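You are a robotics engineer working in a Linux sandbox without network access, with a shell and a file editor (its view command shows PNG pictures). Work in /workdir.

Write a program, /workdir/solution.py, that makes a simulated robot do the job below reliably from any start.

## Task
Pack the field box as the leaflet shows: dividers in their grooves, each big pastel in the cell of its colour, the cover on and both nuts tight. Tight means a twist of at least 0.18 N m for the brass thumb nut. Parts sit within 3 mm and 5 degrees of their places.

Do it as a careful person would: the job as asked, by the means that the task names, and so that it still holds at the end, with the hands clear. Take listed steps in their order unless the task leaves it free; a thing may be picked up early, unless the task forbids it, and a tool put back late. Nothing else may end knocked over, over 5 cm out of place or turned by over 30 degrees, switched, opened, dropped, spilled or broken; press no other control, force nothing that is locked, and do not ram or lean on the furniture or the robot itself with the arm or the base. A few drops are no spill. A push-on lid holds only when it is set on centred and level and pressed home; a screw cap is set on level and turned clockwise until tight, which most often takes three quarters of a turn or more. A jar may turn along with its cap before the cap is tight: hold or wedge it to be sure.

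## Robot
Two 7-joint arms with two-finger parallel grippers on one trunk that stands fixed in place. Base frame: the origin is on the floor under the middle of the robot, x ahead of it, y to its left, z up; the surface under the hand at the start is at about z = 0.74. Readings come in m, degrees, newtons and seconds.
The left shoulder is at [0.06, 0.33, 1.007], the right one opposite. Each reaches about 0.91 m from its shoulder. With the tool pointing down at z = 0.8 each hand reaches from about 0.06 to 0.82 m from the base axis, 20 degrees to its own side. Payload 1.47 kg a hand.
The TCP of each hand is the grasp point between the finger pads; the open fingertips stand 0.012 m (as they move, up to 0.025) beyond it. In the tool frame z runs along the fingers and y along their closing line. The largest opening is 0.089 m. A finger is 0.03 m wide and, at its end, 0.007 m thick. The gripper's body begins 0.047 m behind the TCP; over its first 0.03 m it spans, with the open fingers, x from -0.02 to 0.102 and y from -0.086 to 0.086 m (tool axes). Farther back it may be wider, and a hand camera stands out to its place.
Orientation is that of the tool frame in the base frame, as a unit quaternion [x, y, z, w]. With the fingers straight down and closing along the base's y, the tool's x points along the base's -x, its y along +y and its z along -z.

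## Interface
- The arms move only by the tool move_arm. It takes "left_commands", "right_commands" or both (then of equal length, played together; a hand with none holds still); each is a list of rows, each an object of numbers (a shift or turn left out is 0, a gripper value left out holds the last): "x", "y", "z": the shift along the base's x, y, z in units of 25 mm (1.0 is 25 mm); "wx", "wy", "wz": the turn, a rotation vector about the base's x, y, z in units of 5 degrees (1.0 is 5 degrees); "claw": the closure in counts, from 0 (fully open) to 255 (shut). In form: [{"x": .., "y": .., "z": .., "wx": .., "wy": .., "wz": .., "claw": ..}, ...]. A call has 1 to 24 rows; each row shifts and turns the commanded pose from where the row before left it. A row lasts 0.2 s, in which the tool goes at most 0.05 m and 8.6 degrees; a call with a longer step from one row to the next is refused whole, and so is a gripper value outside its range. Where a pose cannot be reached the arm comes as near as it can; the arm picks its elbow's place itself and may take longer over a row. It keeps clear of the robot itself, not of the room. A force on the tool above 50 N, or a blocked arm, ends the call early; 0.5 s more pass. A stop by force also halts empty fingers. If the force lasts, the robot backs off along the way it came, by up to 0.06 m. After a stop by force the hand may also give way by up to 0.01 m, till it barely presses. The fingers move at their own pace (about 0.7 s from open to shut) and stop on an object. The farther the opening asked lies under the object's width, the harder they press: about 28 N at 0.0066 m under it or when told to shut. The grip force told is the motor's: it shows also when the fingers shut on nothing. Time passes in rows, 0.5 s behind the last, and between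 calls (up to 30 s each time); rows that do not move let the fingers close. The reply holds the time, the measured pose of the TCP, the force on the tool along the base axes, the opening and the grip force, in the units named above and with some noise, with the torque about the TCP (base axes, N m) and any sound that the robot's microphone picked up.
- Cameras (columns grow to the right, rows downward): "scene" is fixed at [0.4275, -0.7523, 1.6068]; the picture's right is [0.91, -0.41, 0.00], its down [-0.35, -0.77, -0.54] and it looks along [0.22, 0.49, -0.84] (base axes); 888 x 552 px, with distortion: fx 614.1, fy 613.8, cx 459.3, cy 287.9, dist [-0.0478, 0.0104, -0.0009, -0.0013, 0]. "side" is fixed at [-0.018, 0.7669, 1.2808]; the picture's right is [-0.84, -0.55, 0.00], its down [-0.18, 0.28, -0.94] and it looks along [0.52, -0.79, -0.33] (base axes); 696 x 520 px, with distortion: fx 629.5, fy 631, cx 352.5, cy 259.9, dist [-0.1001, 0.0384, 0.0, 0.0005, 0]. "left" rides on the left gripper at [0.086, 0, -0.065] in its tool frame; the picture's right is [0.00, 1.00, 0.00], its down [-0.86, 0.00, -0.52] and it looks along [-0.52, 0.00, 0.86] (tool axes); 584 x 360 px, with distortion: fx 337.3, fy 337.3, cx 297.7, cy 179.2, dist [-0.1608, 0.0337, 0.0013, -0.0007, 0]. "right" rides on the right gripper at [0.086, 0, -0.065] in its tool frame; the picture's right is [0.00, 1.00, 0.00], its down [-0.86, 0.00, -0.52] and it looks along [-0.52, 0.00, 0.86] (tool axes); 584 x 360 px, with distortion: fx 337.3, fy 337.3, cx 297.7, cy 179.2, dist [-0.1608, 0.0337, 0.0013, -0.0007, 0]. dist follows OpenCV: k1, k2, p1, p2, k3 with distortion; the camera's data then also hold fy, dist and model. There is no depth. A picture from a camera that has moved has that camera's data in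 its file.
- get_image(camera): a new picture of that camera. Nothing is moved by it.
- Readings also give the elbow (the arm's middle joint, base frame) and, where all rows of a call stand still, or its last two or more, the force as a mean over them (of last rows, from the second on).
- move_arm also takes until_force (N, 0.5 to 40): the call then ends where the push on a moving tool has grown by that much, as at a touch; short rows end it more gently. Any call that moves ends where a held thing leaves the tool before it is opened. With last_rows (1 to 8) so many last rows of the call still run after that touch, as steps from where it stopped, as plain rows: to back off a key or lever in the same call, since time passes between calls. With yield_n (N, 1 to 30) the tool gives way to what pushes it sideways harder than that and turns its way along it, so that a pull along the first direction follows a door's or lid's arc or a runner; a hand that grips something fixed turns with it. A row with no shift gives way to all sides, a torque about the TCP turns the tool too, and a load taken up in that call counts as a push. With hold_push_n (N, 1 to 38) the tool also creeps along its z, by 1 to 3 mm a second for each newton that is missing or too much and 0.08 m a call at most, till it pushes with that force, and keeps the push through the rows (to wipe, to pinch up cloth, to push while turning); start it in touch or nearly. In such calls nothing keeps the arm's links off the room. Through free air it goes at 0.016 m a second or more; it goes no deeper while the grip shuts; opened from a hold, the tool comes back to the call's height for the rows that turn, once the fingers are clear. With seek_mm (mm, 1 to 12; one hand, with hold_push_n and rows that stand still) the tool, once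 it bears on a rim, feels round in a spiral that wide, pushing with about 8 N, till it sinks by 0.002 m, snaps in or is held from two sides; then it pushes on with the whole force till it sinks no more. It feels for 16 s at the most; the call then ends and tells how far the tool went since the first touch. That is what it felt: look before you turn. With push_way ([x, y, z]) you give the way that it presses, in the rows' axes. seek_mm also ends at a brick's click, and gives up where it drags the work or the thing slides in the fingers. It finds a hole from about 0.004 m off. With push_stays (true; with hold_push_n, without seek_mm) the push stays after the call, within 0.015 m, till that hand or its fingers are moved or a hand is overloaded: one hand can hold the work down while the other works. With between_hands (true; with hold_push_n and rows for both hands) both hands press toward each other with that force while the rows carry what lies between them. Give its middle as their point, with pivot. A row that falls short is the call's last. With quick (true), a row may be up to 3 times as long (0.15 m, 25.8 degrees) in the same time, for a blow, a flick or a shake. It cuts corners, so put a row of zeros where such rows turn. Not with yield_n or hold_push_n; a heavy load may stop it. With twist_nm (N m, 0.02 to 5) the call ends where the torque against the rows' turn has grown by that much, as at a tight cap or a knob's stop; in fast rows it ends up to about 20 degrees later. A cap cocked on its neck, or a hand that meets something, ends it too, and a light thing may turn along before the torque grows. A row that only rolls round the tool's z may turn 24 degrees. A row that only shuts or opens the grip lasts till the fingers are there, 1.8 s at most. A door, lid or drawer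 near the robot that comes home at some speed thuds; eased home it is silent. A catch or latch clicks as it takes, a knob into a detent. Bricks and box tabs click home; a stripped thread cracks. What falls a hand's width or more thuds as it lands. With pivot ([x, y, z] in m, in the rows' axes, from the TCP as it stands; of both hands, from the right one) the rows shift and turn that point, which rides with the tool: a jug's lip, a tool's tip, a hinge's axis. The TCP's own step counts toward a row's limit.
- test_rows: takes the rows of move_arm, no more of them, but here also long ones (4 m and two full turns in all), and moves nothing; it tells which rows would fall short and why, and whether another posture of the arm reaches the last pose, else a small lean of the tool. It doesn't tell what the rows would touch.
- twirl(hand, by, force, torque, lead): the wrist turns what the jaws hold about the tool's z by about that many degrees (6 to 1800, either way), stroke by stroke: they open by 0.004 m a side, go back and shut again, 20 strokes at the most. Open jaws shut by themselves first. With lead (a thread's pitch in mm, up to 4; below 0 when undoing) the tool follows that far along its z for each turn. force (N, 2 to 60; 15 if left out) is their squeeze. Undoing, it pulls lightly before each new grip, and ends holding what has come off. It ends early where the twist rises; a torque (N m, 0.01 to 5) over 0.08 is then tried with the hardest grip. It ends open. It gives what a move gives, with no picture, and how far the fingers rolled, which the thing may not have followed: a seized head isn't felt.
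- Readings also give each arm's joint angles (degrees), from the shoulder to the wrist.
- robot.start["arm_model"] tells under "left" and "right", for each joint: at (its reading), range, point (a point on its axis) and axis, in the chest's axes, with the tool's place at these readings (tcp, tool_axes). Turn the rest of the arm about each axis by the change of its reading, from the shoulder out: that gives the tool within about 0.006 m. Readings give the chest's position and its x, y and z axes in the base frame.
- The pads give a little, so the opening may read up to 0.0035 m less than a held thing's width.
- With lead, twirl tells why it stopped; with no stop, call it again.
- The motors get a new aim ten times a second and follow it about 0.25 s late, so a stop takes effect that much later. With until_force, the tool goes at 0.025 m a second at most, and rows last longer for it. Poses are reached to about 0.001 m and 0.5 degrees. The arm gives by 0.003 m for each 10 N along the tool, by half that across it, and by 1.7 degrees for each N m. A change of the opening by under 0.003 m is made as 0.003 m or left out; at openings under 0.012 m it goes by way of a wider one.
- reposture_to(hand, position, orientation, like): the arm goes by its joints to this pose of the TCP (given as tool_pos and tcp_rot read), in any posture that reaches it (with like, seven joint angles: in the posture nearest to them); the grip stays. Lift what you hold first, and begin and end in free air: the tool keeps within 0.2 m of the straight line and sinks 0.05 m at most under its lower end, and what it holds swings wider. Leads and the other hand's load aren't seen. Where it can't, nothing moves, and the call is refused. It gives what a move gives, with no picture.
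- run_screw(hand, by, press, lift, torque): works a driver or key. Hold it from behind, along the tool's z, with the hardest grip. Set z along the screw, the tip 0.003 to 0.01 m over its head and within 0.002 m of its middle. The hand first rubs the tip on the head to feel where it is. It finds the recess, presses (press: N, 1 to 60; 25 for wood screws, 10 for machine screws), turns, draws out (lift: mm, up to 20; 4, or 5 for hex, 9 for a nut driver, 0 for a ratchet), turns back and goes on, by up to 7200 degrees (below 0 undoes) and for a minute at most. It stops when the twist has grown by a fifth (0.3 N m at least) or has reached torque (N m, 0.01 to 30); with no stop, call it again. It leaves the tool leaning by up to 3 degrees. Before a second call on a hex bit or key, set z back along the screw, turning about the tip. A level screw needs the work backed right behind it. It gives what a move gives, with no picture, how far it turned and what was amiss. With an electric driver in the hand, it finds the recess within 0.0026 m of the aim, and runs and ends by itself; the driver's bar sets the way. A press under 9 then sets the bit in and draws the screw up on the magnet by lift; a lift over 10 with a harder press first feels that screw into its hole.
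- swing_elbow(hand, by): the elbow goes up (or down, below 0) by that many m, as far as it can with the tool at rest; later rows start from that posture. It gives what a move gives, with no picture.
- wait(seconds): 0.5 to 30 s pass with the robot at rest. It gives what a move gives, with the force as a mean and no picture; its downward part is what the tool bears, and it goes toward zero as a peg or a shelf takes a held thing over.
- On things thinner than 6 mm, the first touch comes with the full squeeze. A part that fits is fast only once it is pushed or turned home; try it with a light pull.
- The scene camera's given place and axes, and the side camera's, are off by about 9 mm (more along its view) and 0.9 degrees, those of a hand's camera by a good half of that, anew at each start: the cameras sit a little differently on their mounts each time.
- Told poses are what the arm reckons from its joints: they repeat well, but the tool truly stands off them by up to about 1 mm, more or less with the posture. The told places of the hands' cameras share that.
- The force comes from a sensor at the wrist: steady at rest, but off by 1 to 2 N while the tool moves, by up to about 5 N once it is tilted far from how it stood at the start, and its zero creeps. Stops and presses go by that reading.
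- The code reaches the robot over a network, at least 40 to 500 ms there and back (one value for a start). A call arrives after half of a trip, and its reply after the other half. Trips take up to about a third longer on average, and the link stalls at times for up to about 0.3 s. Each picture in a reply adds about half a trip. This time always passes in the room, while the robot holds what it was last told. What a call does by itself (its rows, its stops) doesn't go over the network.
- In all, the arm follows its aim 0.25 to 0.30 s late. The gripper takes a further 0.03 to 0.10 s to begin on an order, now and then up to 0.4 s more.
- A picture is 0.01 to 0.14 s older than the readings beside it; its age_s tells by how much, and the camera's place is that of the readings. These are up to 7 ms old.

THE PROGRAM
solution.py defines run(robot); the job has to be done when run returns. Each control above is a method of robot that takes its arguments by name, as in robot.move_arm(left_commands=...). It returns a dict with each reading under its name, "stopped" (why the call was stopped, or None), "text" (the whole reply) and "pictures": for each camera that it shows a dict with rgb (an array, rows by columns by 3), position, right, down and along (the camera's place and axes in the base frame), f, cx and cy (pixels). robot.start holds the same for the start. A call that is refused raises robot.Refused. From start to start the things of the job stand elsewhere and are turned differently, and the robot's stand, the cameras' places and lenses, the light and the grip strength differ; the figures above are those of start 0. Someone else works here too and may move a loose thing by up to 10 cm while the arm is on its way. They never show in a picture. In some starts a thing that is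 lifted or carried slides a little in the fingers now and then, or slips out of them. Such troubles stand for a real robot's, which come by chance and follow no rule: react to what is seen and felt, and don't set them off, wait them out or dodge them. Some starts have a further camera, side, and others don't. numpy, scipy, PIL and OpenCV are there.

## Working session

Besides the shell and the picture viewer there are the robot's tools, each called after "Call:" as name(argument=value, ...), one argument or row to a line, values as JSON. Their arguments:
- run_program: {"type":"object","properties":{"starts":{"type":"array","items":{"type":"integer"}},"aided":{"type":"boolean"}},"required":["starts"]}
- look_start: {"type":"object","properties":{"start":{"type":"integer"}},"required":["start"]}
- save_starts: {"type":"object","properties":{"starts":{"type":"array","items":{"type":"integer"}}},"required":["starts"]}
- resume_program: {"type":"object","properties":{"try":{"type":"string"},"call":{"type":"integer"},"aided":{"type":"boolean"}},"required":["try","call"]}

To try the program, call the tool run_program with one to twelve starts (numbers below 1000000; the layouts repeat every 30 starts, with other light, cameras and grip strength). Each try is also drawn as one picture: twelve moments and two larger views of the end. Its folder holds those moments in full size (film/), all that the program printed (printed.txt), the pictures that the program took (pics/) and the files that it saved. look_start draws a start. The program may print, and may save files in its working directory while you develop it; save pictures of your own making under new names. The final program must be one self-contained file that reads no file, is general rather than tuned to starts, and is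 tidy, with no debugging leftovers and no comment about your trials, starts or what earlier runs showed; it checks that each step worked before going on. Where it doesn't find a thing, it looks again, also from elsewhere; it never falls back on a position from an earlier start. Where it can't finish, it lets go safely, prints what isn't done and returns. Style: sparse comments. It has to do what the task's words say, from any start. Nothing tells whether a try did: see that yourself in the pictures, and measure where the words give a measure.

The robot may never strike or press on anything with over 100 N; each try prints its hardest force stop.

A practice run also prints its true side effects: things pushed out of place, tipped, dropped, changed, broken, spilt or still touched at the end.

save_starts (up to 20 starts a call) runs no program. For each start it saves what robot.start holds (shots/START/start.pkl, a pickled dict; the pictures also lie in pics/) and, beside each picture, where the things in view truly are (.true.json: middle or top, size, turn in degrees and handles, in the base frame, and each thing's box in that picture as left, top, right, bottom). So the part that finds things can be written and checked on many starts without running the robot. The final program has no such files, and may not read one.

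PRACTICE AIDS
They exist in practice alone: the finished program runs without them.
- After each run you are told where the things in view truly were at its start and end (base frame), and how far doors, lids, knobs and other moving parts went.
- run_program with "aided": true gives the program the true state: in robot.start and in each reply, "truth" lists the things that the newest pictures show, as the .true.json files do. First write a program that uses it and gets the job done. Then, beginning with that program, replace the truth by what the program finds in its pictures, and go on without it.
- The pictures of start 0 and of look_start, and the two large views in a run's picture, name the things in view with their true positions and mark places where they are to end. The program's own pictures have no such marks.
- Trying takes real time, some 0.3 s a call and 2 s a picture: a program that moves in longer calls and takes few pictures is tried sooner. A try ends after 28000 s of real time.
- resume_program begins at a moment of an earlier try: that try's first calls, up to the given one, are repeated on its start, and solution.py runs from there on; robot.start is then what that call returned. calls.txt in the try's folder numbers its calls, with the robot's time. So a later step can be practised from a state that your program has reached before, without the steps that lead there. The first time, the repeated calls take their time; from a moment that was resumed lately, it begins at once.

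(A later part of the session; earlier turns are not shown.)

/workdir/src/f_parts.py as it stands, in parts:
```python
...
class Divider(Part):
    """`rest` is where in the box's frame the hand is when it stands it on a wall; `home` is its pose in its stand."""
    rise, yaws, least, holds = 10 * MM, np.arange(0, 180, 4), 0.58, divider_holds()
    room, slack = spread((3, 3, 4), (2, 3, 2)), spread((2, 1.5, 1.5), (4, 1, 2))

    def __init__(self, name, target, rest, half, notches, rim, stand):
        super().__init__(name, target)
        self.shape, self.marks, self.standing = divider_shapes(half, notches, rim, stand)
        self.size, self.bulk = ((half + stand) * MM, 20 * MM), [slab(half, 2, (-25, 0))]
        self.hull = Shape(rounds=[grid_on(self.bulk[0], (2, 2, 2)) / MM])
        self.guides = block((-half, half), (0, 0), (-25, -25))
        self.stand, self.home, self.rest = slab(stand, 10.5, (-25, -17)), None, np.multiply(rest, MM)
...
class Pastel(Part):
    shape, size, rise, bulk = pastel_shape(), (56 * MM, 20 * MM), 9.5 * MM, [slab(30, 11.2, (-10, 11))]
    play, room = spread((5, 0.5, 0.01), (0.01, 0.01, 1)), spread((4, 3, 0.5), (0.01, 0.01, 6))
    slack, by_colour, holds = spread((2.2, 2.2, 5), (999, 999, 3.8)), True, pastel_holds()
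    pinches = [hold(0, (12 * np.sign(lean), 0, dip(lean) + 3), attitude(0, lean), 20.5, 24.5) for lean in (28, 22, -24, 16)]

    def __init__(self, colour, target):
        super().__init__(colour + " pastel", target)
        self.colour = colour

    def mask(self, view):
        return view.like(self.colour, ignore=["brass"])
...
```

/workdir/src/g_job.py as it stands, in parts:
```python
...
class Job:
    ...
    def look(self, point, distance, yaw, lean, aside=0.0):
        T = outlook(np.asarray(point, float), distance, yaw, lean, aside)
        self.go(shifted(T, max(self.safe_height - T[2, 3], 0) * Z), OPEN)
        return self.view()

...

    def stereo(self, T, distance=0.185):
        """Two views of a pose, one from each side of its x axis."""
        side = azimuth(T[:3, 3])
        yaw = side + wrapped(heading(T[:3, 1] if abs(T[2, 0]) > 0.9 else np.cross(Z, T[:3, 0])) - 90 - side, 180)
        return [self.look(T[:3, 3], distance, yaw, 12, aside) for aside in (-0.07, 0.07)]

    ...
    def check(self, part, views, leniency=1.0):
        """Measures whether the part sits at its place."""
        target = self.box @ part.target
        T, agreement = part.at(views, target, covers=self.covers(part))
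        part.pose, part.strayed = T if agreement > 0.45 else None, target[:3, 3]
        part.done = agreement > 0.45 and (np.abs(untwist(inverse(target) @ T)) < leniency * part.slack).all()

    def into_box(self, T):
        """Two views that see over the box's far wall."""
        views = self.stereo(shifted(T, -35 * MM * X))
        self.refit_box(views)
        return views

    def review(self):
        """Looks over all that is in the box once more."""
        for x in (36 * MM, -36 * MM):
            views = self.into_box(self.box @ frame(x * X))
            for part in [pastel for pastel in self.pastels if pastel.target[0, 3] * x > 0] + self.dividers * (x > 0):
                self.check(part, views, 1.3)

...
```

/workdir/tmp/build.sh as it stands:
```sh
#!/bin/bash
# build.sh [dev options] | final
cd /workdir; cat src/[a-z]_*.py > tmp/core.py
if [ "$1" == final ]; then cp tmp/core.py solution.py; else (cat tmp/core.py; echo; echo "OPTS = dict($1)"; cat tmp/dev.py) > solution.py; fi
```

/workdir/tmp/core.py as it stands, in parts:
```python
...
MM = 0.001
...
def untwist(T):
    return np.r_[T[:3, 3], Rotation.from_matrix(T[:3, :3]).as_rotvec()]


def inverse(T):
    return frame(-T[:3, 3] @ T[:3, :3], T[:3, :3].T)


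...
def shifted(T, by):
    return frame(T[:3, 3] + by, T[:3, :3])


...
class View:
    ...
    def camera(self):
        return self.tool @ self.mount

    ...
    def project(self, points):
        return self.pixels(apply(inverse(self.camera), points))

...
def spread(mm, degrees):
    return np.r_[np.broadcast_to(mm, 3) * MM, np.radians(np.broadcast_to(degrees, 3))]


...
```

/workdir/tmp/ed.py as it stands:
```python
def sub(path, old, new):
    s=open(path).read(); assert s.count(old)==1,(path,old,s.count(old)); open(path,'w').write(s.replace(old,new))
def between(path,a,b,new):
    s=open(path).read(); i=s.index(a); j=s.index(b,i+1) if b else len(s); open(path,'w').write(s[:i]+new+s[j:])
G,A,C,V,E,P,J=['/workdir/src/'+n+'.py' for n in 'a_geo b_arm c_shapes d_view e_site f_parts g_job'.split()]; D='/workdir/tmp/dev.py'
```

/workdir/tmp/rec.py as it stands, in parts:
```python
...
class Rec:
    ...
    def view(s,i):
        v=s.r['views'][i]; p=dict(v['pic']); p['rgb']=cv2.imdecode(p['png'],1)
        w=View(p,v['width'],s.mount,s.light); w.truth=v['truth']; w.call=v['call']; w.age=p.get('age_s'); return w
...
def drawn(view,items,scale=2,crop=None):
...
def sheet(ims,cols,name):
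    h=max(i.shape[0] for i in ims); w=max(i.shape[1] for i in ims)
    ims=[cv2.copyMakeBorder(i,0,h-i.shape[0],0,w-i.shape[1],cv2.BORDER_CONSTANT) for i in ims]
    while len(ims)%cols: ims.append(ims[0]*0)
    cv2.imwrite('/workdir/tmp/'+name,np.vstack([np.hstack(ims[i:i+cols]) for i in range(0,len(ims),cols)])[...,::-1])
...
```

```bash
cd /workdir; cat src/c_shapes.py src/d_view.py
```

```text
# ---------------------------------------------------------------- shapes (sizes in mm)

def block(x, y, z):
    return np.array([x, y, z], float).T * MM


def slab(x, y, z):
    return block((-x, x), (-y, y), z)


def grid_on(bounds, counts):
    return bounds[0] + np.array(list(np.ndindex(*counts))) / (np.array(counts) - 1) * (bounds[1] - bounds[0])


def ring(radius, z, n):
    t = np.arange(n) * 2 * np.pi / n
    return np.c_[radius * np.cos(t), radius * np.sin(t), np.full(n, z)]


def closed(points):
    return [*points, points[0]]


def oblong(x, y, z):
    return closed([(x, y, z), (-x, y, z), (-x, -y, z), (x, -y, z)])


def twice(lines):
    return [np.array(line) * (s, s, 1) for line in lines for s in (1, -1)]


def hidden(eye, points, blocks):
    """Which points have one of the blocks between themselves and the eye."""
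    if not len(blocks):
        return np.zeros(len(points), bool)
    t = (np.asarray(blocks)[:, :, None] - points) / (unit(eye - points) + 1e-9)
    enter, leave = t.min(1).max(2), t.max(1).min(2)
    return ((leave - np.maximum(enter, 0) > 0.3 * MM) & (enter < np.linalg.norm(eye - points, axis=1))).any(0)


class Shape:
    """Short pieces of edge: sharp lines, rims with a known outside, and the hulls of rounded bodies."""

    def __init__(self, lines=(), blocks=(), rounds=(), rims=(), spacing=4.0):
        self.blocks = [b + np.array([[0.05], [-0.05]]) * MM for b in blocks]
        none = np.zeros(3)
        edges = [(a, b, none, none) for line in lines for a, b in zip(line, line[1:])]
        edges += [(a, b, outside, none) for a, b, outside in rims]
        for points in rounds:
            hull = ConvexHull(points)
            for i, j in np.ndindex(len(hull.simplices), 3):
                k = hull.neighbors[i, j]
                one, other = hull.equations[[i, k], :3]
                if i < k and one @ other < 0.9999:
                    edges.append((*points[np.delete(hull.simplices[i], j)], one, other))
        pieces = []
        for a, b, one, other in np.array(edges, float):
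            n = max(1, round(np.linalg.norm(b - a) / spacing))
            pieces += [((a + (b - a) * (i + 0.5) / n) * MM, (b - a) / n / 2 * MM, one, other) for i in range(n)]
        self.points, self.halves, self.one, self.other = np.array(pieces).transpose(1, 0, 2)

    def seen_from(self, eye):
        """The middles and half lengths of the visible pieces, and which way is out on an outline."""
        one, other = (np.sum((eye - self.points) * n, 1) for n in (self.one, self.other))
        keep = np.flatnonzero(one * other <= 0)
        keep = keep[~hidden(eye, self.points[keep], self.blocks)]
        return self.points[keep], self.halves[keep], (self.one + self.other)[keep]


def hand_blocks(width, margin=0.0):
    """The fingers in the tool frame."""
    y, z = width / 2 / MM, tip(width) / MM
    half = [block((-15, 15), (y, y + 7), (z - 40, z)), block((-8, 8), (y, y + 14), (z - 45, z - 9.5)),
            block((-18, 18), (y, y + 30), (-47, z - 41))]
    return [b + [[-margin], [margin]] for b in half + [np.sort(b * (1, -1, 1), 0) for b in half]]


def finger_shape():
    """The outline of the open fingers as the hand camera sees it."""
    rims = [((11, 44.8, 11.9), (-11, 44.8, 11.9), Z), ((-15.35, 44.8, 6), (-15.35, 44.8, -14.5), -X),
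            ((15, 52, 10), (15, 52, -2), Y), ((15, 47.5, 11.2), (15, 50, 11.2), Z), ((8, 58.2, -3), (8, 58.2, -20), Y)]
    return Shape(rims=[np.array(rim) * (1, s, 1) for rim in rims for s in (1, -1)], spacing=1.5)


def box_shape():
    """The origin is the middle of the rim; y runs from stud to stud."""
    notch = ((0, -2.45), (3.5, -2.45), (3.5, 2.45), (0, 2.45))
    side = [(70.1, -86.1, 0), *[(70.1 + d, y + s, 0) for y in (-44, 0, 44) for d, s in notch], (70.1, 86.1, 0),
            *[(-s, 86.1 + d, 0) for d, s in notch], (-70.1, 86.1, 0)]
    corners = [[(79, y, 0), (79, y, -33)] for y in (110, -110)]
    studs = [np.r_[ring(3, 0, 16), ring(3, 19, 16)] + (0, y, 0) for y in (100, -100)]
    return Shape(twice([side, *corners]) + [oblong(79, 110, 0)], [slab(79, 110, (-33, 0))], studs)


def divider_shapes(half, notches, rim, stand):
    """The divider, its ends and notches alone, and the divider between the battens of its stand.

    The origin is the middle of the top edge; x runs along it. The notches are cut into the edge at height `rim`.
    """
    back = -25 - rim
    stops = [-half, *[x + s for x in notches for s in (-2.5, 2.5)], half]
    teeth = list(zip(stops[::2], stops[1::2]))
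    blocks = [slab(half, 2, sorted((back, -12.5)))] + [block(t, (-2, 2), sorted((rim, -12.5))) for t in teeth]
    edges = [[(a, y, z), (b, y, z)] for a, b, z in [(*t, rim) for t in teeth] + [(-half, half, back)] for y in (2, -2)]
    marks = [closed([(x, 2, rim), (x, -2, rim), (x, -2, z), (x, 2, z)]) for x in stops for z in [back if abs(x) == half else -12.5]]
    battens = [[(-stand, y, -17), (stand, y, -17)] for y in (10.5, -10.5)]
    return (Shape(edges + marks, blocks), Shape(marks, blocks, spacing=1.4),
            Shape(edges + marks + battens, blocks + [slab(stand, 10.5, (-26, -17))]))


def cover_shape():
    """The origin is the middle of the plate's top; y runs from hole to hole."""
    holes = [closed(ring(3.9, 0, 16) + (0, y, 0)) for y in (99.8, -99.8)]
    handle = np.array(oblong(7.4, 39.4, 0) + oblong(7.4, 39.4, 26), float)
    return Shape([oblong(78.7, 110, 0), *holes], [slab(7, 39, (0, 25))], [handle])


def pastel_shape():
    """x runs along it."""
    rings = [ring(r, s * x, 24) for r, x in ((11.2, 26.5), (8.2, 29.7)) for s in (1, -1)]
    return Shape(rounds=[np.concatenate(rings)[:, [2, 0, 1]]], spacing=3)


def nut_shape():
    """The origin is its middle; z points from the boss to the top face."""
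    drums = ((12.8, (-3.5, 7.5)), (7.9, (-7.5, -3.5)))
    lines = [closed(ring(r, z, n)) for r, z, n in ((3.1, 7.5, 12), (3.1, -7.5, 12), (12.8, 7.5, 24), (7.9, -7.5, 16))]
    blocks = [slab(x * r, y * r, z) for r, z in drums for x, y in ((0.92, 0.38), (0.7, 0.7), (0.38, 0.92))]
    return Shape(lines, blocks, [np.r_[ring(r, z[0], 24), ring(r, z[1], 24)] for r, z in drums], spacing=3)


def stud_shape():
    """The part that stands out of the cover, with the origin where the nut's middle belongs."""
    return Shape([], [slab(20, 20, (-20, -6))], [np.r_[ring(3, -14, 16), ring(3, 4.5, 16), ring(2, 5.5, 16)]], spacing=2)


FINGERS, BOX, STUD = finger_shape(), box_shape(), stud_shape()


# ---------------------------------------------------------------- pictures and edge fitting

MOUNT = frame((0.08625, 0, -0.06381), np.array([[0, -0.85592, -0.51711], [1, 0, 0], [0, -0.51711, 0.85592]]))


# Each stuff's red-green and yellow-blue tint, with the grey board taken as white.
PAINTS = {"green": (-0.69, 0.57), "teal": (-0.91, -0.47), "blue": (-0.28, -1.16), "purple": (0.49, -0.53),
          "yellow": (0.25, 1.04), "orange": (0.92, 1.05), "red": (1.54, 0.79), "brown": (0.51, 0.50)}
TINTS = {**PAINTS, "brass": (0.35, 0.80), "wood": (0.28, 0.43), "dark wood": (0.32, 0.31), "grey": (0.0, 0.0),
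         "cloth": (-0.24, -0.47)}
TABLE_TINT = 0.46


def tint_of(rgb):
    r, g, b = np.moveaxis(rgb / (rgb.mean(-1, keepdims=True) + 0.015), -1, 0)
    return np.stack([r - g, (r + g) / 2 - b], -1)


def sample(image, uv):
    uv = np.asarray(uv, np.float32)
    flat = uv.reshape(len(uv), -1, 2)
    values = cv2.remap(image, flat, None, cv2.INTER_LINEAR, borderMode=cv2.BORDER_REPLICATE)
    return values.reshape(uv.shape[:-1] + image.shape[2:])


class View:
    """A picture of the hand camera with the pose it was taken from."""

    def __init__(self, picture, width, mount=MOUNT, light=(128.0, 1.0)):
        self.rgb = picture["rgb"].astype(np.float32)
        self.image = cv2.GaussianBlur(self.rgb, (0, 0), 0.7)
        axes = Rotation.from_matrix(np.c_[picture["right"], picture["down"], picture["along"]]).as_matrix()
        self.tool = frame(picture["position"], axes) @ inverse(MOUNT)
        self.focal = np.array([picture["f"], picture.get("fy", picture["f"])])
        self.centre = np.array([picture["cx"], picture["cy"]])
        self.dist = np.array(picture.get("dist", np.zeros(5)), float)
        self.width, self.mount, self.light = width, mount, light
        self.masks = {}

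    @property
    def camera(self):
        return self.tool @ self.mount

    def pixels(self, points):
        """Where points in the camera's frame show."""
        x, y = np.clip(np.moveaxis(points[..., :2] / np.maximum(points[..., 2:], MM), -1, 0), -2, 2)
        k1, k2, p1, p2, k3 = self.dist
        r = x * x + y * y
        g = 1 + r * (k1 + r * (k2 + r * k3))
        bent = [x * g + 2 * p1 * x * y + p2 * (r + 2 * x * x), y * g + p1 * (r + 2 * y * y) + 2 * p2 * x * y]
        return np.stack(bent, -1) * self.focal + self.centre

    def project(self, points):
        return self.pixels(apply(inverse(self.camera), points))

    def inside(self, uv, margin=2):
        return ((uv > margin) & (uv < np.array(self.rgb.shape[1::-1]) - 1 - margin)).all(-1)

    def shows(self, points, covers=(), margin=1.5 * MM):
        """Which points are in the picture, behind neither the fingers nor the covers (pose, blocks)."""
        ok = self.inside(self.project(points), 4)
        for T, blocks in [(self.tool, hand_blocks(self.width, margin)), *covers]:
            ok &= ~hidden(apply(inverse(T), self.camera[:3, 3]), apply(inverse(T), points), blocks)
        return ok

    def covered(self, solids):
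        """Where in the picture these blocks, each with its pose, would show."""
        mask = np.zeros(self.rgb.shape[:2], np.float32)
        for T, bounds in solids:
            cv2.fillConvexPoly(mask, cv2.convexHull(np.int32(self.project(apply(T, grid_on(bounds, (4, 4, 4)))))), 1)
        return mask

    def clear(self):
        """Where the picture shows the room and not the hand."""
        return np.pad(1 - self.covered((self.tool, bounds) for bounds in hand_blocks(self.width, 1.5 * MM))[1:-1, 1:-1], 1)

    def colours(self, points):
        return sample(self.image, self.project(points))[self.shows(points)]

    def tint(self):
        white, gain = self.light
        return gain * tint_of(cv2.GaussianBlur(self.rgb, (0, 0), 1.1) / white)

    def like(self, *stuffs, ignore=()):
        """For each pixel, from 0 to 1, how much nearer its tint is to these stuffs' than to any other's."""
        tint = self.tint()
        far = {name: np.hypot(tint[..., 0] - u, tint[..., 1] - v) for name, (u, v) in TINTS.items() if name not in ignore}
        own = np.min([far.pop(stuff) for stuff in stuffs], 0)
        other = np.min(list(far.values()), 0)
        return np.clip((other / (own + other) - 0.25) * 2, 0, 1).astype(np.float32)

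    def edges(self, shape, T, reach, covers=(), image=None, margin=1.5 * MM):
        """Seeks each visible piece of edge within `reach` pixels.

        Returns the pieces, how their pixel offsets change as they move, the offsets and their weights.
        With a one-channel image only steps that fall outwards across the outline count.
        """
        to_camera = inverse(self.camera) @ T
        points, halves, outward = shape.seen_from(inverse(to_camera)[:3, 3])
        ok = self.shows(apply(T, points), covers, margin)
        points, halves, outward = points[ok], halves[ok], outward[ok]
        if not len(points):
            return points, points, np.zeros(0), np.zeros(0)
        uv = self.pixels(apply(to_camera, points))
        slope = np.stack([self.pixels(apply(to_camera, points + 1e-5 * d)) - uv for d in np.eye(3)], 2) / 1e-5
        along = np.einsum("nij,nj->ni", slope, halves)
        normal = unit(along[:, ::-1] * (1, -1))
        normal[np.einsum("ni,nij,nj->n", normal, slope, outward) < 0] *= -1
        steps = np.arange(-reach - 1, reach + 1.1, 0.5)
        grid = (uv[:, None, None] + steps[:, None, None] * normal[:, None, None]
                + np.linspace(-0.7, 0.7, 5)[:, None] * along[:, None, None])
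        profile = sample(self.image if image is None else image, grid).mean(2)
        change = profile[:, :-2] - profile[:, 2:]
        if image is None:
            change = np.linalg.norm(change, axis=2)
            strength = change / (profile[:, 1:-1].mean(2) * 0.08 + 2)
        else:
            strength = change / 0.06
        left, mid, right = change[:, :-2], change[:, 1:-1], change[:, 2:]
        merit = ((mid > left) & (mid >= right)) * strength[:, 1:-1] * np.exp(-(steps[2:-2] / reach) ** 2)
        at = np.arange(len(uv)), merit.argmax(1)
        offset = steps[2:-2][at[1]] + 0.25 * (right[at] - left[at]) / np.maximum(2 * mid[at] - left[at] - right[at], 1e-6)
        weight = np.clip(strength[:, 1:-1][at] - 0.4, 0, 1) * (merit[at] > 0)
        length = np.minimum(np.linalg.norm(along, axis=1) / 2, 1)
        return points, np.einsum("ni,nij->nj", normal, slope), np.where(weight > 0, offset, 99), weight * length


def scan(views, images, centre, radius, size, yaws, count=1, border=8 * MM):
    """The best level poses near the centre for an oblong that is bright in the images, with its contrast to its border."""
    extent = np.hypot(*size) / 2 + 1.5 * border
    pitch = max(1.5 * MM, (radius + extent) / 170)
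    ticks = np.arange(-radius - extent, radius + extent, pitch)
    grid = centre + ticks[:, None, None] * X + ticks[:, None] * Y
    plan = valid = 0
    for view, image in zip(views, images):
        uv = view.project(grid)
        clear = sample(view.clear(), uv)
        plan, valid = plan + sample(image, uv) * clear, valid + clear
    plan, valid = plan / np.maximum(valid, 1), np.minimum(valid, 1)
    reach = int(extent / pitch)
    u, v = np.mgrid[-reach:reach + 1, -reach:reach + 1] * pitch
    scores = []
    for yaw in np.radians(yaws):
        out = np.maximum(np.abs(u * np.cos(yaw) + v * np.sin(yaw)) - size[0] / 2,
                         np.abs(v * np.cos(yaw) - u * np.sin(yaw)) - size[1] / 2)
        means = []
        for part in (out <= 0, (out > 2 * MM) & (out < 2 * MM + border)):
            kernel = (part / part.sum()).astype(np.float32)
            total, seen = (cv2.filter2D(p, -1, kernel, borderType=cv2.BORDER_CONSTANT) for p in (plan, valid))
            means.append((total / np.maximum(seen, 0.05), seen))
        (inner, seen), (outer, _) = means
        scores.append((inner - outer) * np.clip(seen * 2.5 - 1.25, 0, 1))
    top, turn = np.max(scores, 0), np.argmax(scores, 0)
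    top[np.linalg.norm(grid - centre, axis=2) > radius] = -1
    found = []
    for _ in range(count):
        at = np.unravel_index(top.argmax(), top.shape)
        found.append((frame(grid[at], spin(Z, yaws[turn[at]])), float(top[at])))
        near = np.maximum(np.array(size) * 0.4, 20 * MM)
        top[(np.abs(apply(inverse(found[-1][0]), grid))[..., :2] < near).all(2)] = -1
    return found


def motion_rows(points, slopes):
    return np.c_[slopes, np.cross(points, slopes)]


def solve(rows, offsets, weights, drift, spread, scale):
    """A robust step that closes the offsets, held back by a prior of the given spread."""
    step = np.zeros(len(spread))
    for _ in range(4):
        w = weights / (1 + ((offsets - rows @ step) / scale) ** 2) ** 2 / scale ** 2
        step = np.linalg.solve(rows.T * w @ rows + np.diag(spread ** -2.0), rows.T * w @ offsets - drift / spread ** 2)
    return step


def spread(mm, degrees):
    return np.r_[np.broadcast_to(mm, 3) * MM, np.radians(np.broadcast_to(degrees, 3))]


def fit(views, shape, guess, prior, reaches=(8, 5, 3, 2.5, 2.5), images=None, **options):
    """Refines a pose on the edges in the views; returns it and the share of edges that agree.

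    With masks as images the outline may be wider or narrower all round.
    """
    T, images = guess, images or [None] * len(views)
    for reach in reaches:
        found = [view.edges(shape, T, reach, image=image, **options) for view, image in zip(views, images)]
        points, slopes, offsets, weights = map(np.concatenate, zip(*found))
        if len(points) < 8:
            return T, 0.0
        masked = np.repeat([image is not None for image in images], [len(f[0]) for f in found])
        rows = np.c_[motion_rows(points, slopes), masked]
        step = solve(rows, offsets, weights, np.r_[untwist(inverse(guess) @ T), 0], np.r_[prior, 1], reach * 0.35)
        T = T @ twist(step[:6])
    return T, float(np.mean(np.exp(-(offsets - rows @ step) ** 2 / 2) * (weights > 0)))


def ranked(fits):
    return sorted(fits, key=lambda f: -f[1])


def best(fits):
    return ranked(fits)[0]


def mount_rows(view, T, points, slopes):
    to_camera = inverse(view.camera) @ T
    return -motion_rows(apply(to_camera, points), slopes @ to_camera[:3, :3].T)


def mount_from_fingers(views):
    """A first estimate of how the camera sits on the hand, from where the open fingers show."""
    brightest = np.max([v.image.mean(2) for v in views], 0)
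    dark = cv2.GaussianBlur((brightest < 0.5 * np.median(brightest)).astype(np.float32), (0, 0), 1.5)
    view = copy.copy(views[0])
    for reach in (60, 40, 25, 12, 6, 4):
        points, slopes, offsets, weights = view.edges(FINGERS, view.tool, reach, image=dark, margin=-2 * MM)
        rows = mount_rows(view, view.tool, points, slopes)
        drift = untwist(inverse(MOUNT) @ view.mount)
        view.mount = view.mount @ twist(solve(rows, offsets, weights, drift, spread(10, 0.05), reach * 0.5))
    return view.mount


def calibrate(views, T):
    """Fits the camera's mount and the box together, on views from all round and on the open fingers."""
    guess, mount = T, views[0].mount
    prior = np.r_[spread(30, (0.01, 0.01, 10)), spread(15, 2)]
    fingers = copy.copy(views[0])
    fingers.image = np.median([v.image for v in views], 0).astype(np.float32)
    for reach in (10, 8, 6, 4, 3, 2.5, 2.5):
        points, slopes, offset, weight = fingers.edges(FINGERS, fingers.tool, reach, margin=-2 * MM)
        found = [(np.c_[np.zeros((len(points), 6)), mount_rows(fingers, fingers.tool, points, slopes)], offset, 4 * weight)]
        for view in views:
            points, slopes, offset, weight = view.edges(BOX, T, reach, margin=reach * MM)
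            found.append((np.c_[motion_rows(points, slopes), mount_rows(view, T, points, slopes)], offset, weight))
        rows, offsets, weights = map(np.concatenate, zip(*found))
        drift = np.r_[untwist(inverse(guess) @ T), untwist(inverse(MOUNT) @ mount)]
        step = solve(rows, offsets, weights, drift, prior, reach * 0.35)
        T, mount = T @ twist(step[:6]), mount @ twist(step[6:])
        for view in (*views, fingers):
            view.mount = mount
    return mount, T, float(np.mean(np.abs(offsets) < 1.5))
```

```bash
cd /workdir; cat tmp/rec.py; ls runs/018_start1 runs/020_start3 | head -60; ls tmp/*.py | tr '\n' ' '
```

```text
import sys,pickle,os
sys.path.insert(0,'/workdir/tmp')
os.system('cat /workdir/src/[a-z]_*.py > /workdir/tmp/core.py')
from core import *
import core
class Rec:
        s.r=pickle.load(open('/workdir/runs/%s/rec.pkl'%path,'rb')); s.events=s.r['events']; s.mount=s.r['mount']; s.light=s.r['light']; s.box=s.r['box']
    def view(s,i):
        v=s.r['views'][i]; p=dict(v['pic']); p['rgb']=cv2.imdecode(p['png'],1)
        w=View(p,v['width'],s.mount,s.light); w.truth=v['truth']; w.call=v['call']; w.age=p.get('age_s'); return w
def F(T):
    v = untwist(T); return '[%s|%s]' % (' '.join('%5.1f' % x for x in v[:3] * 1e3), ' '.join('%5.1f' % x for x in np.degrees(v[3:])))
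def O(T):
    return 'None' if T is None else '(%s y%.1f p%.1f t%.1f)' % (' '.join('%.1f' % x for x in T[:3, 3] * 1e3), heading(T[:3, 0]), 90 - angle(T[:3, 0], Z), angle(T[:3, 2], Z))
def drawn(view,items,scale=2,crop=None):
    im=cv2.resize(np.clip(view.rgb,0,255).astype(np.uint8),None,fx=scale,fy=scale,interpolation=cv2.INTER_CUBIC)
    for shape,T,col in items:
        pts,halves,_=shape.seen_from(apply(inverse(T),view.camera[:3,3]))
        ok=view.shows(apply(T,pts))
        for p,h in zip(pts[ok],halves[ok]):
            a,b=((view.project(apply(T,[p-h*.5,p+h*.5]))+.5)*scale-.5)
            cv2.line(im,tuple(np.int32(a*16)),tuple(np.int32(b*16)),col,1,cv2.LINE_AA,4)
    if crop: im=im[crop[1]*scale:crop[3]*scale,crop[0]*scale:crop[2]*scale]
    return im
def sheet(ims,cols,name):
    h=max(i.shape[0] for i in ims); w=max(i.shape[1] for i in ims)
    ims=[cv2.copyMakeBorder(i,0,h-i.shape[0],0,w-i.shape[1],cv2.BORDER_CONSTANT) for i in ims]
    while len(ims)%cols: ims.append(ims[0]*0)
    cv2.imwrite('/workdir/tmp/'+name,np.vstack([np.hstack(ims[i:i+cols]) for i in range(0,len(ims),cols)])[...,::-1])
class Fake:
    start=pickle.load(open('/workdir/shots/0/start.pkl','rb')); Refused=KeyError
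def job_of(R,state=None,box=None):
    j=Job(Fake()); j.mount,j.light,j.box=R.mount,R.light,R.box if box is None else box
    for p,q in zip(j.parts,state or []): p.__dict__.update(q)
    return j
def things(views):
    out={}
    for v in views:
        t=v.truth or []
        for x in t: out[(x['name'],tuple(np.round(x['centre'],2)))]=x
    return list(out.values())
def err(p,T,th):
    tr=[t for t in th if p.name in t['name'] and 'yaw' in t]
    if T is None or not tr: return None
    c=T[:3,3]+T[:3,2]*(-.0125 if 'div' in p.name else .0105 if 'cover' in p.name else 0)
    t=min(tr,key=lambda t:np.linalg.norm(t['centre']-c)); return (c-t['centre'])*1e3,t
runs/018_start1:
calls.txt
film
film.png
log.txt
pics
printed.txt
rec.pkl
solution.py

runs/020_start3:
calls.txt
film
film.png
log.txt
pics
printed.txt
rec.pkl
solution.py
state_120.pkl
state_168.pkl
state_208.pkl
state_21.pkl
state_236.pkl
state_264.pkl
state_286.pkl
state_303.pkl
state_332.pkl
state_360.pkl
state_388.pkl
state_416.pkl
state_444.pkl
state_466.pkl
state_504.pkl
state_512.pkl
state_553.pkl
state_570.pkl
state_606.pkl
state_623.pkl
state_76.pkl
tmp/ba.py tmp/base0.py tmp/base1.py tmp/collect.py tmp/core.py tmp/dev.py tmp/ds.py tmp/e1.py tmp/e2.py tmp/e3.py tmp/e4.py tmp/e5.py tmp/e6.py tmp/e7.py tmp/ed.py tmp/geo.py tmp/ik.py tmp/m2.py tmp/meas.py tmp/mont.py tmp/rec.py tmp/show.py tmp/t1.py tmp/t10.py tmp/t11.py tmp/t12.py tmp/t13.py tmp/t14.py tmp/t2.py tmp/t20.py tmp/t21.py tmp/t22.py tmp/t3.py tmp/t4.py tmp/t5.py tmp/t6.py tmp/t7.py tmp/t8.py tmp/t9.py tmp/truth.py tmp/u1.py tmp/u2.py tmp/u3.py tmp/u4.py tmp/u5.py tmp/u6.py tmp/u7.py tmp/u8.py tmp/u9.py tmp/x_drop.py tmp/x_pinch.py 
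```

```bash
cd /workdir/tmp; cat > v1.py <<'E'
from rec import *
ims=[]
for run,names in (('018_start1',['teal','red']),('020_start3',['teal','orange'])):
    R=Rec(run)
    for n in names:
        e=[e for e in R.events if e['kind']=='placed' and n in e['name']][0]
        for i in (e['view']-1,e['view']):
            v=R.view(i); T=e['T']
            c=np.int32(v.project(T[:3,3])); crop=(c[0]-50,max(c[1]-75,0),c[0]+50,c[1]+75)
            ims+= [drawn(v,[],4,crop),drawn(v,[(Pastel.shape,T,(255,255,255))],4,crop)]
            print(run,n,np.round((v.camera[:3,3]-T[:3,3])*1e3))
sheet(ims,8,'v1.png')
E
python3 v1.py; python3 -c "
import cv2; a=cv2.imread('/workdir/tmp/v1.png'); cv2.imwrite('/workdir/tmp/v1.png',cv2.resize(a,None,fx=.6,fy=.6,interpolation=cv2.INTER_AREA))"
```

```text
018_start1 teal [ 59. -73. 172.]
018_start1 teal [ 60.  68. 171.]
018_start1 red [ 61. -74. 171.]
018_start1 red [ 61.  65. 171.]
020_start3 teal [ 20. -68. 178.]
020_start3 teal [ 20.  74. 178.]
020_start3 orange [ 20. -66. 180.]
020_start3 orange [ 21.  74. 180.]
```

View /workdir/tmp/v1.png

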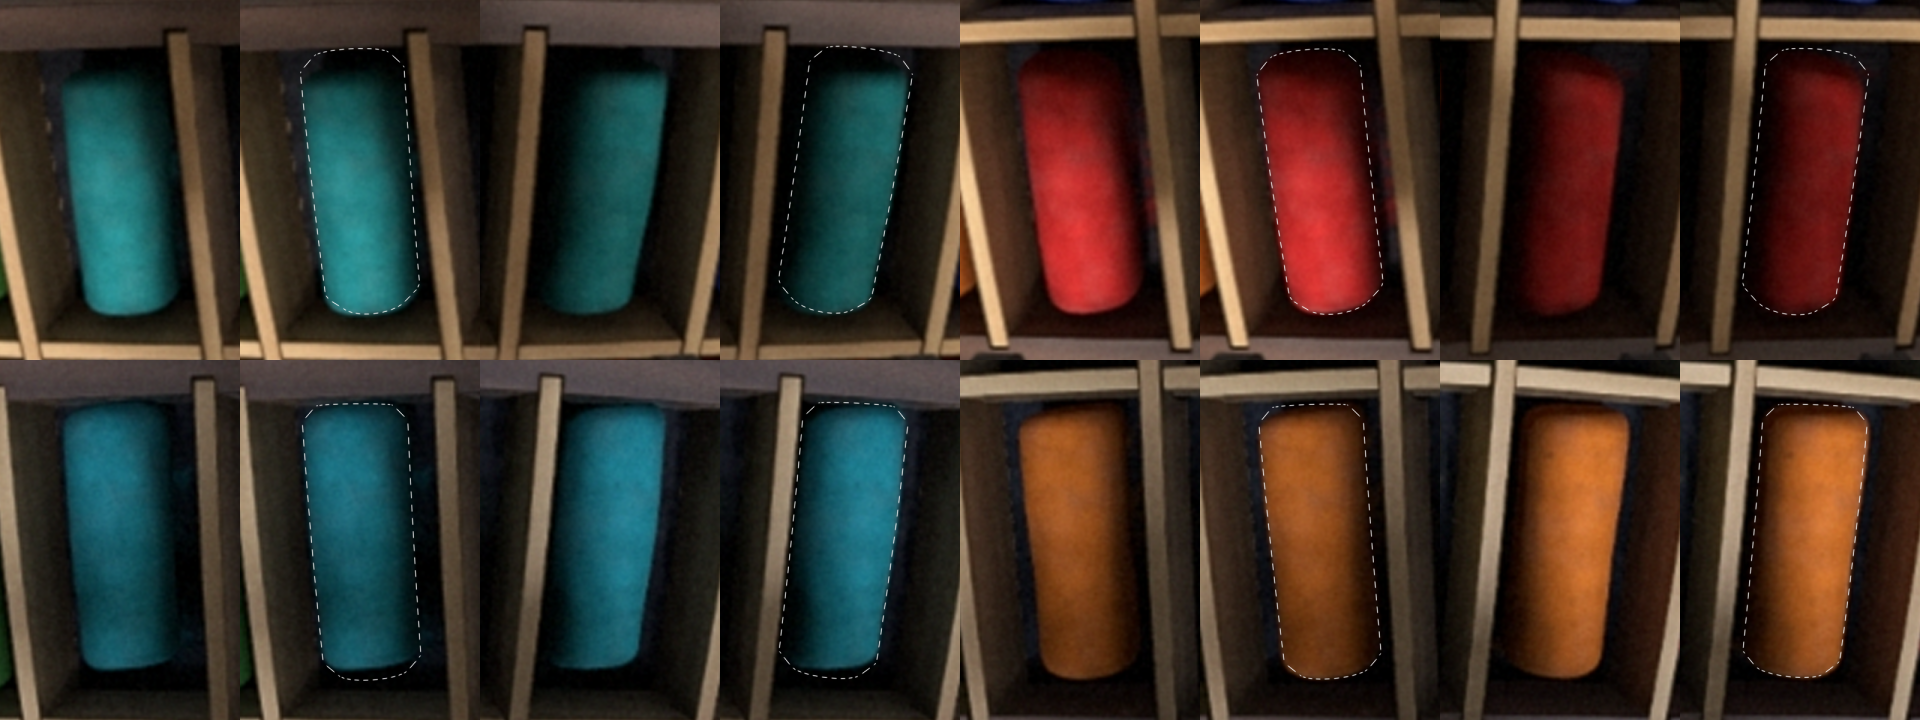

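```bash
cd /workdir/tmp; python3 - <<'E'
from ed import *
sub(J,'''    def stereo(self, T, distance=0.185):''','''    def stereo(self, T, lean=12):''')
sub(J,'''[self.look(T[:3, 3], distance, yaw, 12, aside) for aside''','''[self.look(T[:3, 3], 0.185, yaw, lean, aside) for aside''')
sub(J,'''        """Two views that see over the box's far wall."""
        views = self.stereo(shifted(T, -35 * MM * X))''','''        """Two views from straight over a row of cells."""
        views = self.stereo(shifted(T, -22 * MM * X), 24)''')
sub(J,'''        part.done = agreement > 0.45 and (np.abs(untwist(inverse(target) @ T)) < leniency * part.slack).all()''',
'''        off = np.abs(untwist(inverse(target) @ T)) / part.slack
        part.done = agreement > 0.45 and max(np.hypot(*off[:2]), *off[2:]) < leniency''')
sub(J,'self.check(part, views, 1.3)','self.check(part, views, 1.2)')
sub(P,'spread((2, 1.5, 1.5), (4, 1, 2))','spread((2.8, 2, 2), (4, 1, 2))')
sub(P,'spread((2.2, 2.2, 5), (999, 999, 3.8))','spread((1.9, 2.1, 5), (999, 999, 3.6))')
E
cd ..; bash tmp/build.sh "limit=3600"
```

```text
(no output)
```

Call:
run_program(
  starts=[0,5,10,19],
  aided=true,
)

```text
start 0: the program ran to its end; ended at 2232 s after 1024 calls; force stops 0; side effects: none; picture: runs/023_start0/film.png
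truly, at the start (base frame, m): long divider middle [0.598, -0.2, 0.763], turned -90.0 degrees; short divider middle [0.613, 0.06, 0.763], turned -90.0 degrees; short divider middle [0.555, 0.06, 0.763], turned -90.0 degrees; short divider middle [0.568, -0.46, 0.763], turned -90.0 degrees; big yellow pastel middle [0.668, -0.484, 0.761], turned 0.0 degrees; big orange pastel middle [0.768, -0.541, 0.761], turned 0.0 degrees; big red pastel middle [0.632, -0.366, 0.762], turned -69.0 degrees; big brown pastel middle [0.768, -0.427, 0.761], turned 0.0 degrees; big green pastel middle [0.609, -0.594, 0.757], turned -69.0 degrees; big teal pastel middle [0.768, -0.37, 0.761], turned 0.0 degrees; big blue pastel middle [0.768, -0.484, 0.761], turned 0.0 degrees; big purple pastel middle [0.668, -0.427, 0.761], turned 0.0 degrees; field box cover middle [0.741, 0.055, 0.767], turned -90.0 degrees; brass thumb nut middle [0.475, -0.263, 0.747], turned 106.0 degrees; brass thumb nut middle [0.482, -0.373, 0.747], turned -57.0 degrees; packing board middle [0.673, -0.2, 0.749], turned -90.0 degrees
truly, at the end (base frame, m): long divider middle [0.73, -0.2, 0.771], turned 90.0 degrees; short divider middle [0.73, -0.156, 0.771], turned -180.0 degrees; short divider middle [0.73, -0.244, 0.771], turned -180.0 degrees; short divider middle [0.73, -0.2, 0.771], turned 0.0 degrees; big yellow pastel middle [0.695, -0.134, 0.769], turned 0.0 degrees; big orange pastel middle [0.695, -0.18, 0.769], turned 4.0 degrees; big red pastel middle [0.695, -0.223, 0.769], turned -1.0 degrees; big brown pastel middle [0.695, -0.266, 0.769], turned 2.0 degrees; big green pastel middle [0.765, -0.134, 0.769], turned -1.0 degrees; big teal pastel middle [0.769, -0.179, 0.77], turned 1.0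 degrees; big blue pastel middle [0.766, -0.222, 0.769], turned -1.0 degrees; big purple pastel middle [0.766, -0.267, 0.769], turned 0.0 degrees; field box cover middle [0.741, 0.055, 0.767], turned -90.0 degrees; brass thumb nut middle [0.475, -0.263, 0.747], turned 106.0 degrees; brass thumb nut middle [0.482, -0.373, 0.747], turned -57.0 degrees; walnut field box middle [0.73, -0.2, 0.777], turned -90.0 degrees
short divider: it does not go in
brown pastel: it has moved
brown pastel: it has moved
brown pastel: it has moved
brown pastel: it has moved
brown pastel: it has moved
brown pastel: the fingers did not close on it
short divider: the fingers have no room round it
short divider: it is not in sight
short divider: it is not in sight
short divider: the fingers have no room round it
short divider: the fingers did not close on it
.py", line 1522, in pack
    self.advance(part, put)
    ~~~~~~~~~~~~^^^^^^^^^^^
  File "solution.py", line 1674, in advance
    if time.time() - T0 > OPTS.get('limit', 4000): raise SystemError('limit')
                                                   ^^^^^^^^^^^^^^^^^^^^^^^^^^
SystemError: limit

start 5: the program ran to its end; ended at 2326 s after 946 calls; force stops 0; side effects: none; picture: runs/023_start5/film.png
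truly, at the start (base frame, m): long divider middle [0.598, -0.2, 0.763], turned -90.0 degrees; short divider middle [0.613, 0.06, 0.763], turned -90.0 degrees; short divider middle [0.555, 0.06, 0.763], turned -90.0 degrees; short divider middle [0.568, -0.46, 0.763], turned -90.0 degrees; big yellow pastel middle [0.668, -0.484, 0.761], turned 0.0 degrees; big orange pastel middle [0.729, -0.549, 0.761], turned 84.0 degrees; big red pastel middle [0.668, -0.37, 0.761], turned 0.0 degrees; big brown pastel middle [0.768, -0.427, 0.761], turned 0.0 degrees; big green pastel middle [0.506, -0.422, 0.759], turned -176.0 degrees; big teal pastel middle [0.603, -0.325, 0.761], turned -169.0 degrees; big blue pastel middle [0.768, -0.484, 0.761], turned 0.0 degrees; big purple pastel middle [0.668, -0.427, 0.761], turned 0.0 degrees; field box cover middle [0.741, 0.055, 0.767], turned -90.0 degrees; brass thumb nut middle [0.515, -0.021, 0.758], turned -76.0 degrees; brass thumb nut middle [0.517, -0.327, 0.758], turned -5.0 degrees; packing board middle [0.673, -0.2, 0.749], turned -90.0 degrees
truly, at the end (base frame, m): long divider middle [0.731, -0.199, 0.771], turned 90.0 degrees; short divider middle [0.731, -0.155, 0.771], turned 180.0 degrees; short divider middle [0.731, -0.199, 0.771], turned 180.0 degrees; short divider middle [0.73, -0.242, 0.771], turned 0.0 degrees; big yellow pastel middle [0.695, -0.133, 0.769], turned -3.0 degrees; big orange pastel middle [0.695, -0.177, 0.769], turned -178.0 degrees; big red pastel middle [0.698, -0.219, 0.769], turned 3.0 degrees; big brown pastel middle [0.695, -0.265, 0.77], turned 1.0 degrees; big green pastel middle [0.767, -0.134, 0.769], turned 0.0 degrees; big teal pastel middle [0.768, -0.176, 0.769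], turned 177.0 degrees; big blue pastel middle [0.766, -0.22, 0.769], turned 3.0 degrees; big purple pastel middle [0.767, -0.265, 0.769], turned 0.0 degrees; field box cover middle [0.741, 0.055, 0.767], turned -90.0 degrees; brass thumb nut middle [0.515, -0.021, 0.758], turned -76.0 degrees; brass thumb nut middle [0.517, -0.327, 0.758], turned -5.0 degrees; walnut field box middle [0.731, -0.199, 0.777], turned -90.0 degrees
purple pastel: the fingers did not close on it
purple pastel: it slipped out of the fingers
purple pastel: it slipped out of the fingers
purple pastel: the fingers did not close on it
purple pastel: the fingers did not close on it
red pastel: the fingers did not close on it
short divider: the fingers have no room round it
short divider: the fingers did not close on it
short divider: the fingers did not close on it
short divider: it is not in sight
short divider: the fingers have no room round it
.py", line 1522, in pack
    self.advance(part, put)
    ~~~~~~~~~~~~^^^^^^^^^^^
  File "solution.py", line 1674, in advance
    if time.time() - T0 > OPTS.get('limit', 4000): raise SystemError('limit')
                                                   ^^^^^^^^^^^^^^^^^^^^^^^^^^
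SystemError: limit

start 10: the program ran to its end; ended at 2450 s after 888 calls; force stops 0; side effects: none; picture: runs/023_start10/film.png
truly, at the start (base frame, m): long divider middle [0.548, -0.25, 0.763], turned -90.0 degrees; short divider middle [0.563, 0.01, 0.763], turned -90.0 degrees; short divider middle [0.505, 0.01, 0.763], turned -90.0 degrees; short divider middle [0.518, -0.51, 0.763], turned -90.0 degrees; big yellow pastel middle [0.554, -0.627, 0.761], turned 28.0 degrees; big orange pastel middle [0.728, -0.643, 0.757], turned 129.0 degrees; big red pastel middle [0.618, -0.42, 0.761], turned 0.0 degrees; big brown pastel middle [0.718, -0.477, 0.761], turned 0.0 degrees; big green pastel middle [0.648, -0.62, 0.761], turned 94.0 degrees; big teal pastel middle [0.718, -0.42, 0.761], turned 0.0 degrees; big blue pastel middle [0.718, -0.534, 0.761], turned 0.0 degrees; big purple pastel middle [0.618, -0.477, 0.761], turned 0.0 degrees; field box cover middle [0.691, 0.005, 0.767], turned -90.0 degrees; brass thumb nut middle [0.469, -0.077, 0.758], turned 82.0 degrees; brass thumb nut middle [0.495, -0.373, 0.758], turned 75.0 degrees; packing board middle [0.623, -0.25, 0.749], turned -90.0 degrees
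truly, at the end (base frame, m): long divider middle [0.681, -0.25, 0.771], turned 90.0 degrees; short divider middle [0.68, -0.205, 0.771], turned -180.0 degrees; short divider middle [0.682, -0.294, 0.771], turned -180.0 degrees; short divider middle [0.68, -0.249, 0.771], turned 0.0 degrees; big yellow pastel middle [0.645, -0.184, 0.77], turned -3.0 degrees; big orange pastel middle [0.644, -0.227, 0.769], turned -179.0 degrees; big red pastel middle [0.645, -0.272, 0.769], turned 2.0 degrees; big brown pastel middle [0.645, -0.316, 0.769], turned 0.0 degrees; big green pastel middle [0.717, -0.185, 0.769], turned 177.0 degrees; big teal pastel middle [0.716, -0.227, 0.769], turned 3.0 degrees; big blue pastel middle [0.718, -0.272, 0.769], turned 1.0 degrees; big purple pastel middle [0.719, -0.317, 0.77], turned 2.0 degrees; field box cover middle [0.691, 0.005, 0.767], turned -90.0 degrees; brass thumb nut middle [0.469, -0.077, 0.758], turned 82.0 degrees; brass thumb nut middle [0.495, -0.373, 0.758], turned 75.0 degrees; walnut field box middle [0.681, -0.25, 0.777], turned -90.0 degrees
long divider: it slipped out of the fingers
orange pastel: it has moved
orange pastel: it has moved
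brown pastel: it has moved
brown pastel: it has moved
brown pastel: it has moved
brown pastel: it has moved
brown pastel: it has moved
short divider: the fingers have no room round it
short divider: it is not in sight
short divider: it is not in sight
short divider: it is not in sight
short divider: it is not in sight
short divider: the fingers have no room round it
short divider: the fingers have no room round it
short divider: the fingers have no room round it
short divider: it is not in sight
.py", line 1522, in pack
    self.advance(part, put)
    ~~~~~~~~~~~~^^^^^^^^^^^
  File "solution.py", line 1674, in advance
    if time.time() - T0 > OPTS.get('limit', 4000): raise SystemError('limit')
                                                   ^^^^^^^^^^^^^^^^^^^^^^^^^^
SystemError: limit

start 19: the program ran to its end; ended at 2379 s after 890 calls; force stops 0; side effects: none; picture: runs/023_start19/film.png
truly, at the start (base frame, m): long divider middle [0.598, -0.2, 0.763], turned -90.0 degrees; short divider middle [0.613, 0.06, 0.763], turned -90.0 degrees; short divider middle [0.555, 0.06, 0.763], turned -90.0 degrees; short divider middle [0.568, -0.46, 0.763], turned -90.0 degrees; big yellow pastel middle [0.668, -0.484, 0.761], turned 0.0 degrees; big orange pastel middle [0.609, -0.548, 0.761], turned 82.0 degrees; big red pastel middle [0.668, -0.37, 0.761], turned 0.0 degrees; big brown pastel middle [0.768, -0.427, 0.761], turned 0.0 degrees; big green pastel middle [0.692, -0.619, 0.75], turned -150.0 degrees; big teal pastel middle [0.768, -0.37, 0.761], turned 0.0 degrees; big blue pastel middle [0.734, -0.539, 0.761], turned -79.0 degrees; big purple pastel middle [0.668, -0.427, 0.761], turned 0.0 degrees; field box cover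 middle [0.741, 0.055, 0.767], turned -90.0 degrees; brass thumb nut middle [0.46, -0.116, 0.747], turned 159.0 degrees; brass thumb nut middle [0.451, -0.192, 0.747], turned 90.0 degrees; packing board middle [0.673, -0.2, 0.749], turned -90.0 degrees
truly, at the end (base frame, m): long divider middle [0.731, -0.2, 0.771], turned 90.0 degrees; short divider middle [0.731, -0.156, 0.771], turned 180.0 degrees; short divider middle [0.73, -0.2, 0.771], turned 180.0 degrees; short divider middle [0.73, -0.244, 0.771], turned 0.0 degrees; big yellow pastel middle [0.695, -0.132, 0.77], turned 0.0 degrees; big orange pastel middle [0.695, -0.178, 0.769], turned -178.0 degrees; big red pastel middle [0.696, -0.221, 0.769], turned 0.0 degrees; big brown pastel middle [0.694, -0.267, 0.769], turned -2.0 degrees; big green pastel middle [0.768, -0.136, 0.769], turned 178.0 degrees; big teal pastel middle [0.767, -0.179, 0.77], turned 0.0 degrees; big blue pastel middle [0.767, -0.224, 0.769], turned 3.0 degrees; big purple pastel middle [0.767, -0.266, 0.769], turned 2.0 degrees; field box cover middle [0.741, 0.055, 0.767], turned -90.0 degrees; brass thumb nut middle [0.46, -0.116, 0.747], turned 159.0 degrees; brass thumb nut middle [0.451, -0.192, 0.747], turned 90.0 degrees; walnut field box middle [0.73, -0.2, 0.777], turned -90.0 degrees
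green pastel: it has moved
purple pastel: it slipped out of the fingers
brown pastel: the fingers did not close on it
brown pastel: the fingers did not close on it
short divider: the fingers have no room round it
short divider: the fingers did not close on it
short divider: it is not in sight
short divider: it is not in sight
short divider: it has moved
short divider: the fingers did not close on it
short divider: it is not in sight
short divider: it is not in sight
.py", line 1522, in pack
    self.advance(part, put)
    ~~~~~~~~~~~~^^^^^^^^^^^
  File "solution.py", line 1674, in advance
    if time.time() - T0 > OPTS.get('limit', 4000): raise SystemError('limit')
                                                   ^^^^^^^^^^^^^^^^^^^^^^^^^^
SystemError: limit
```

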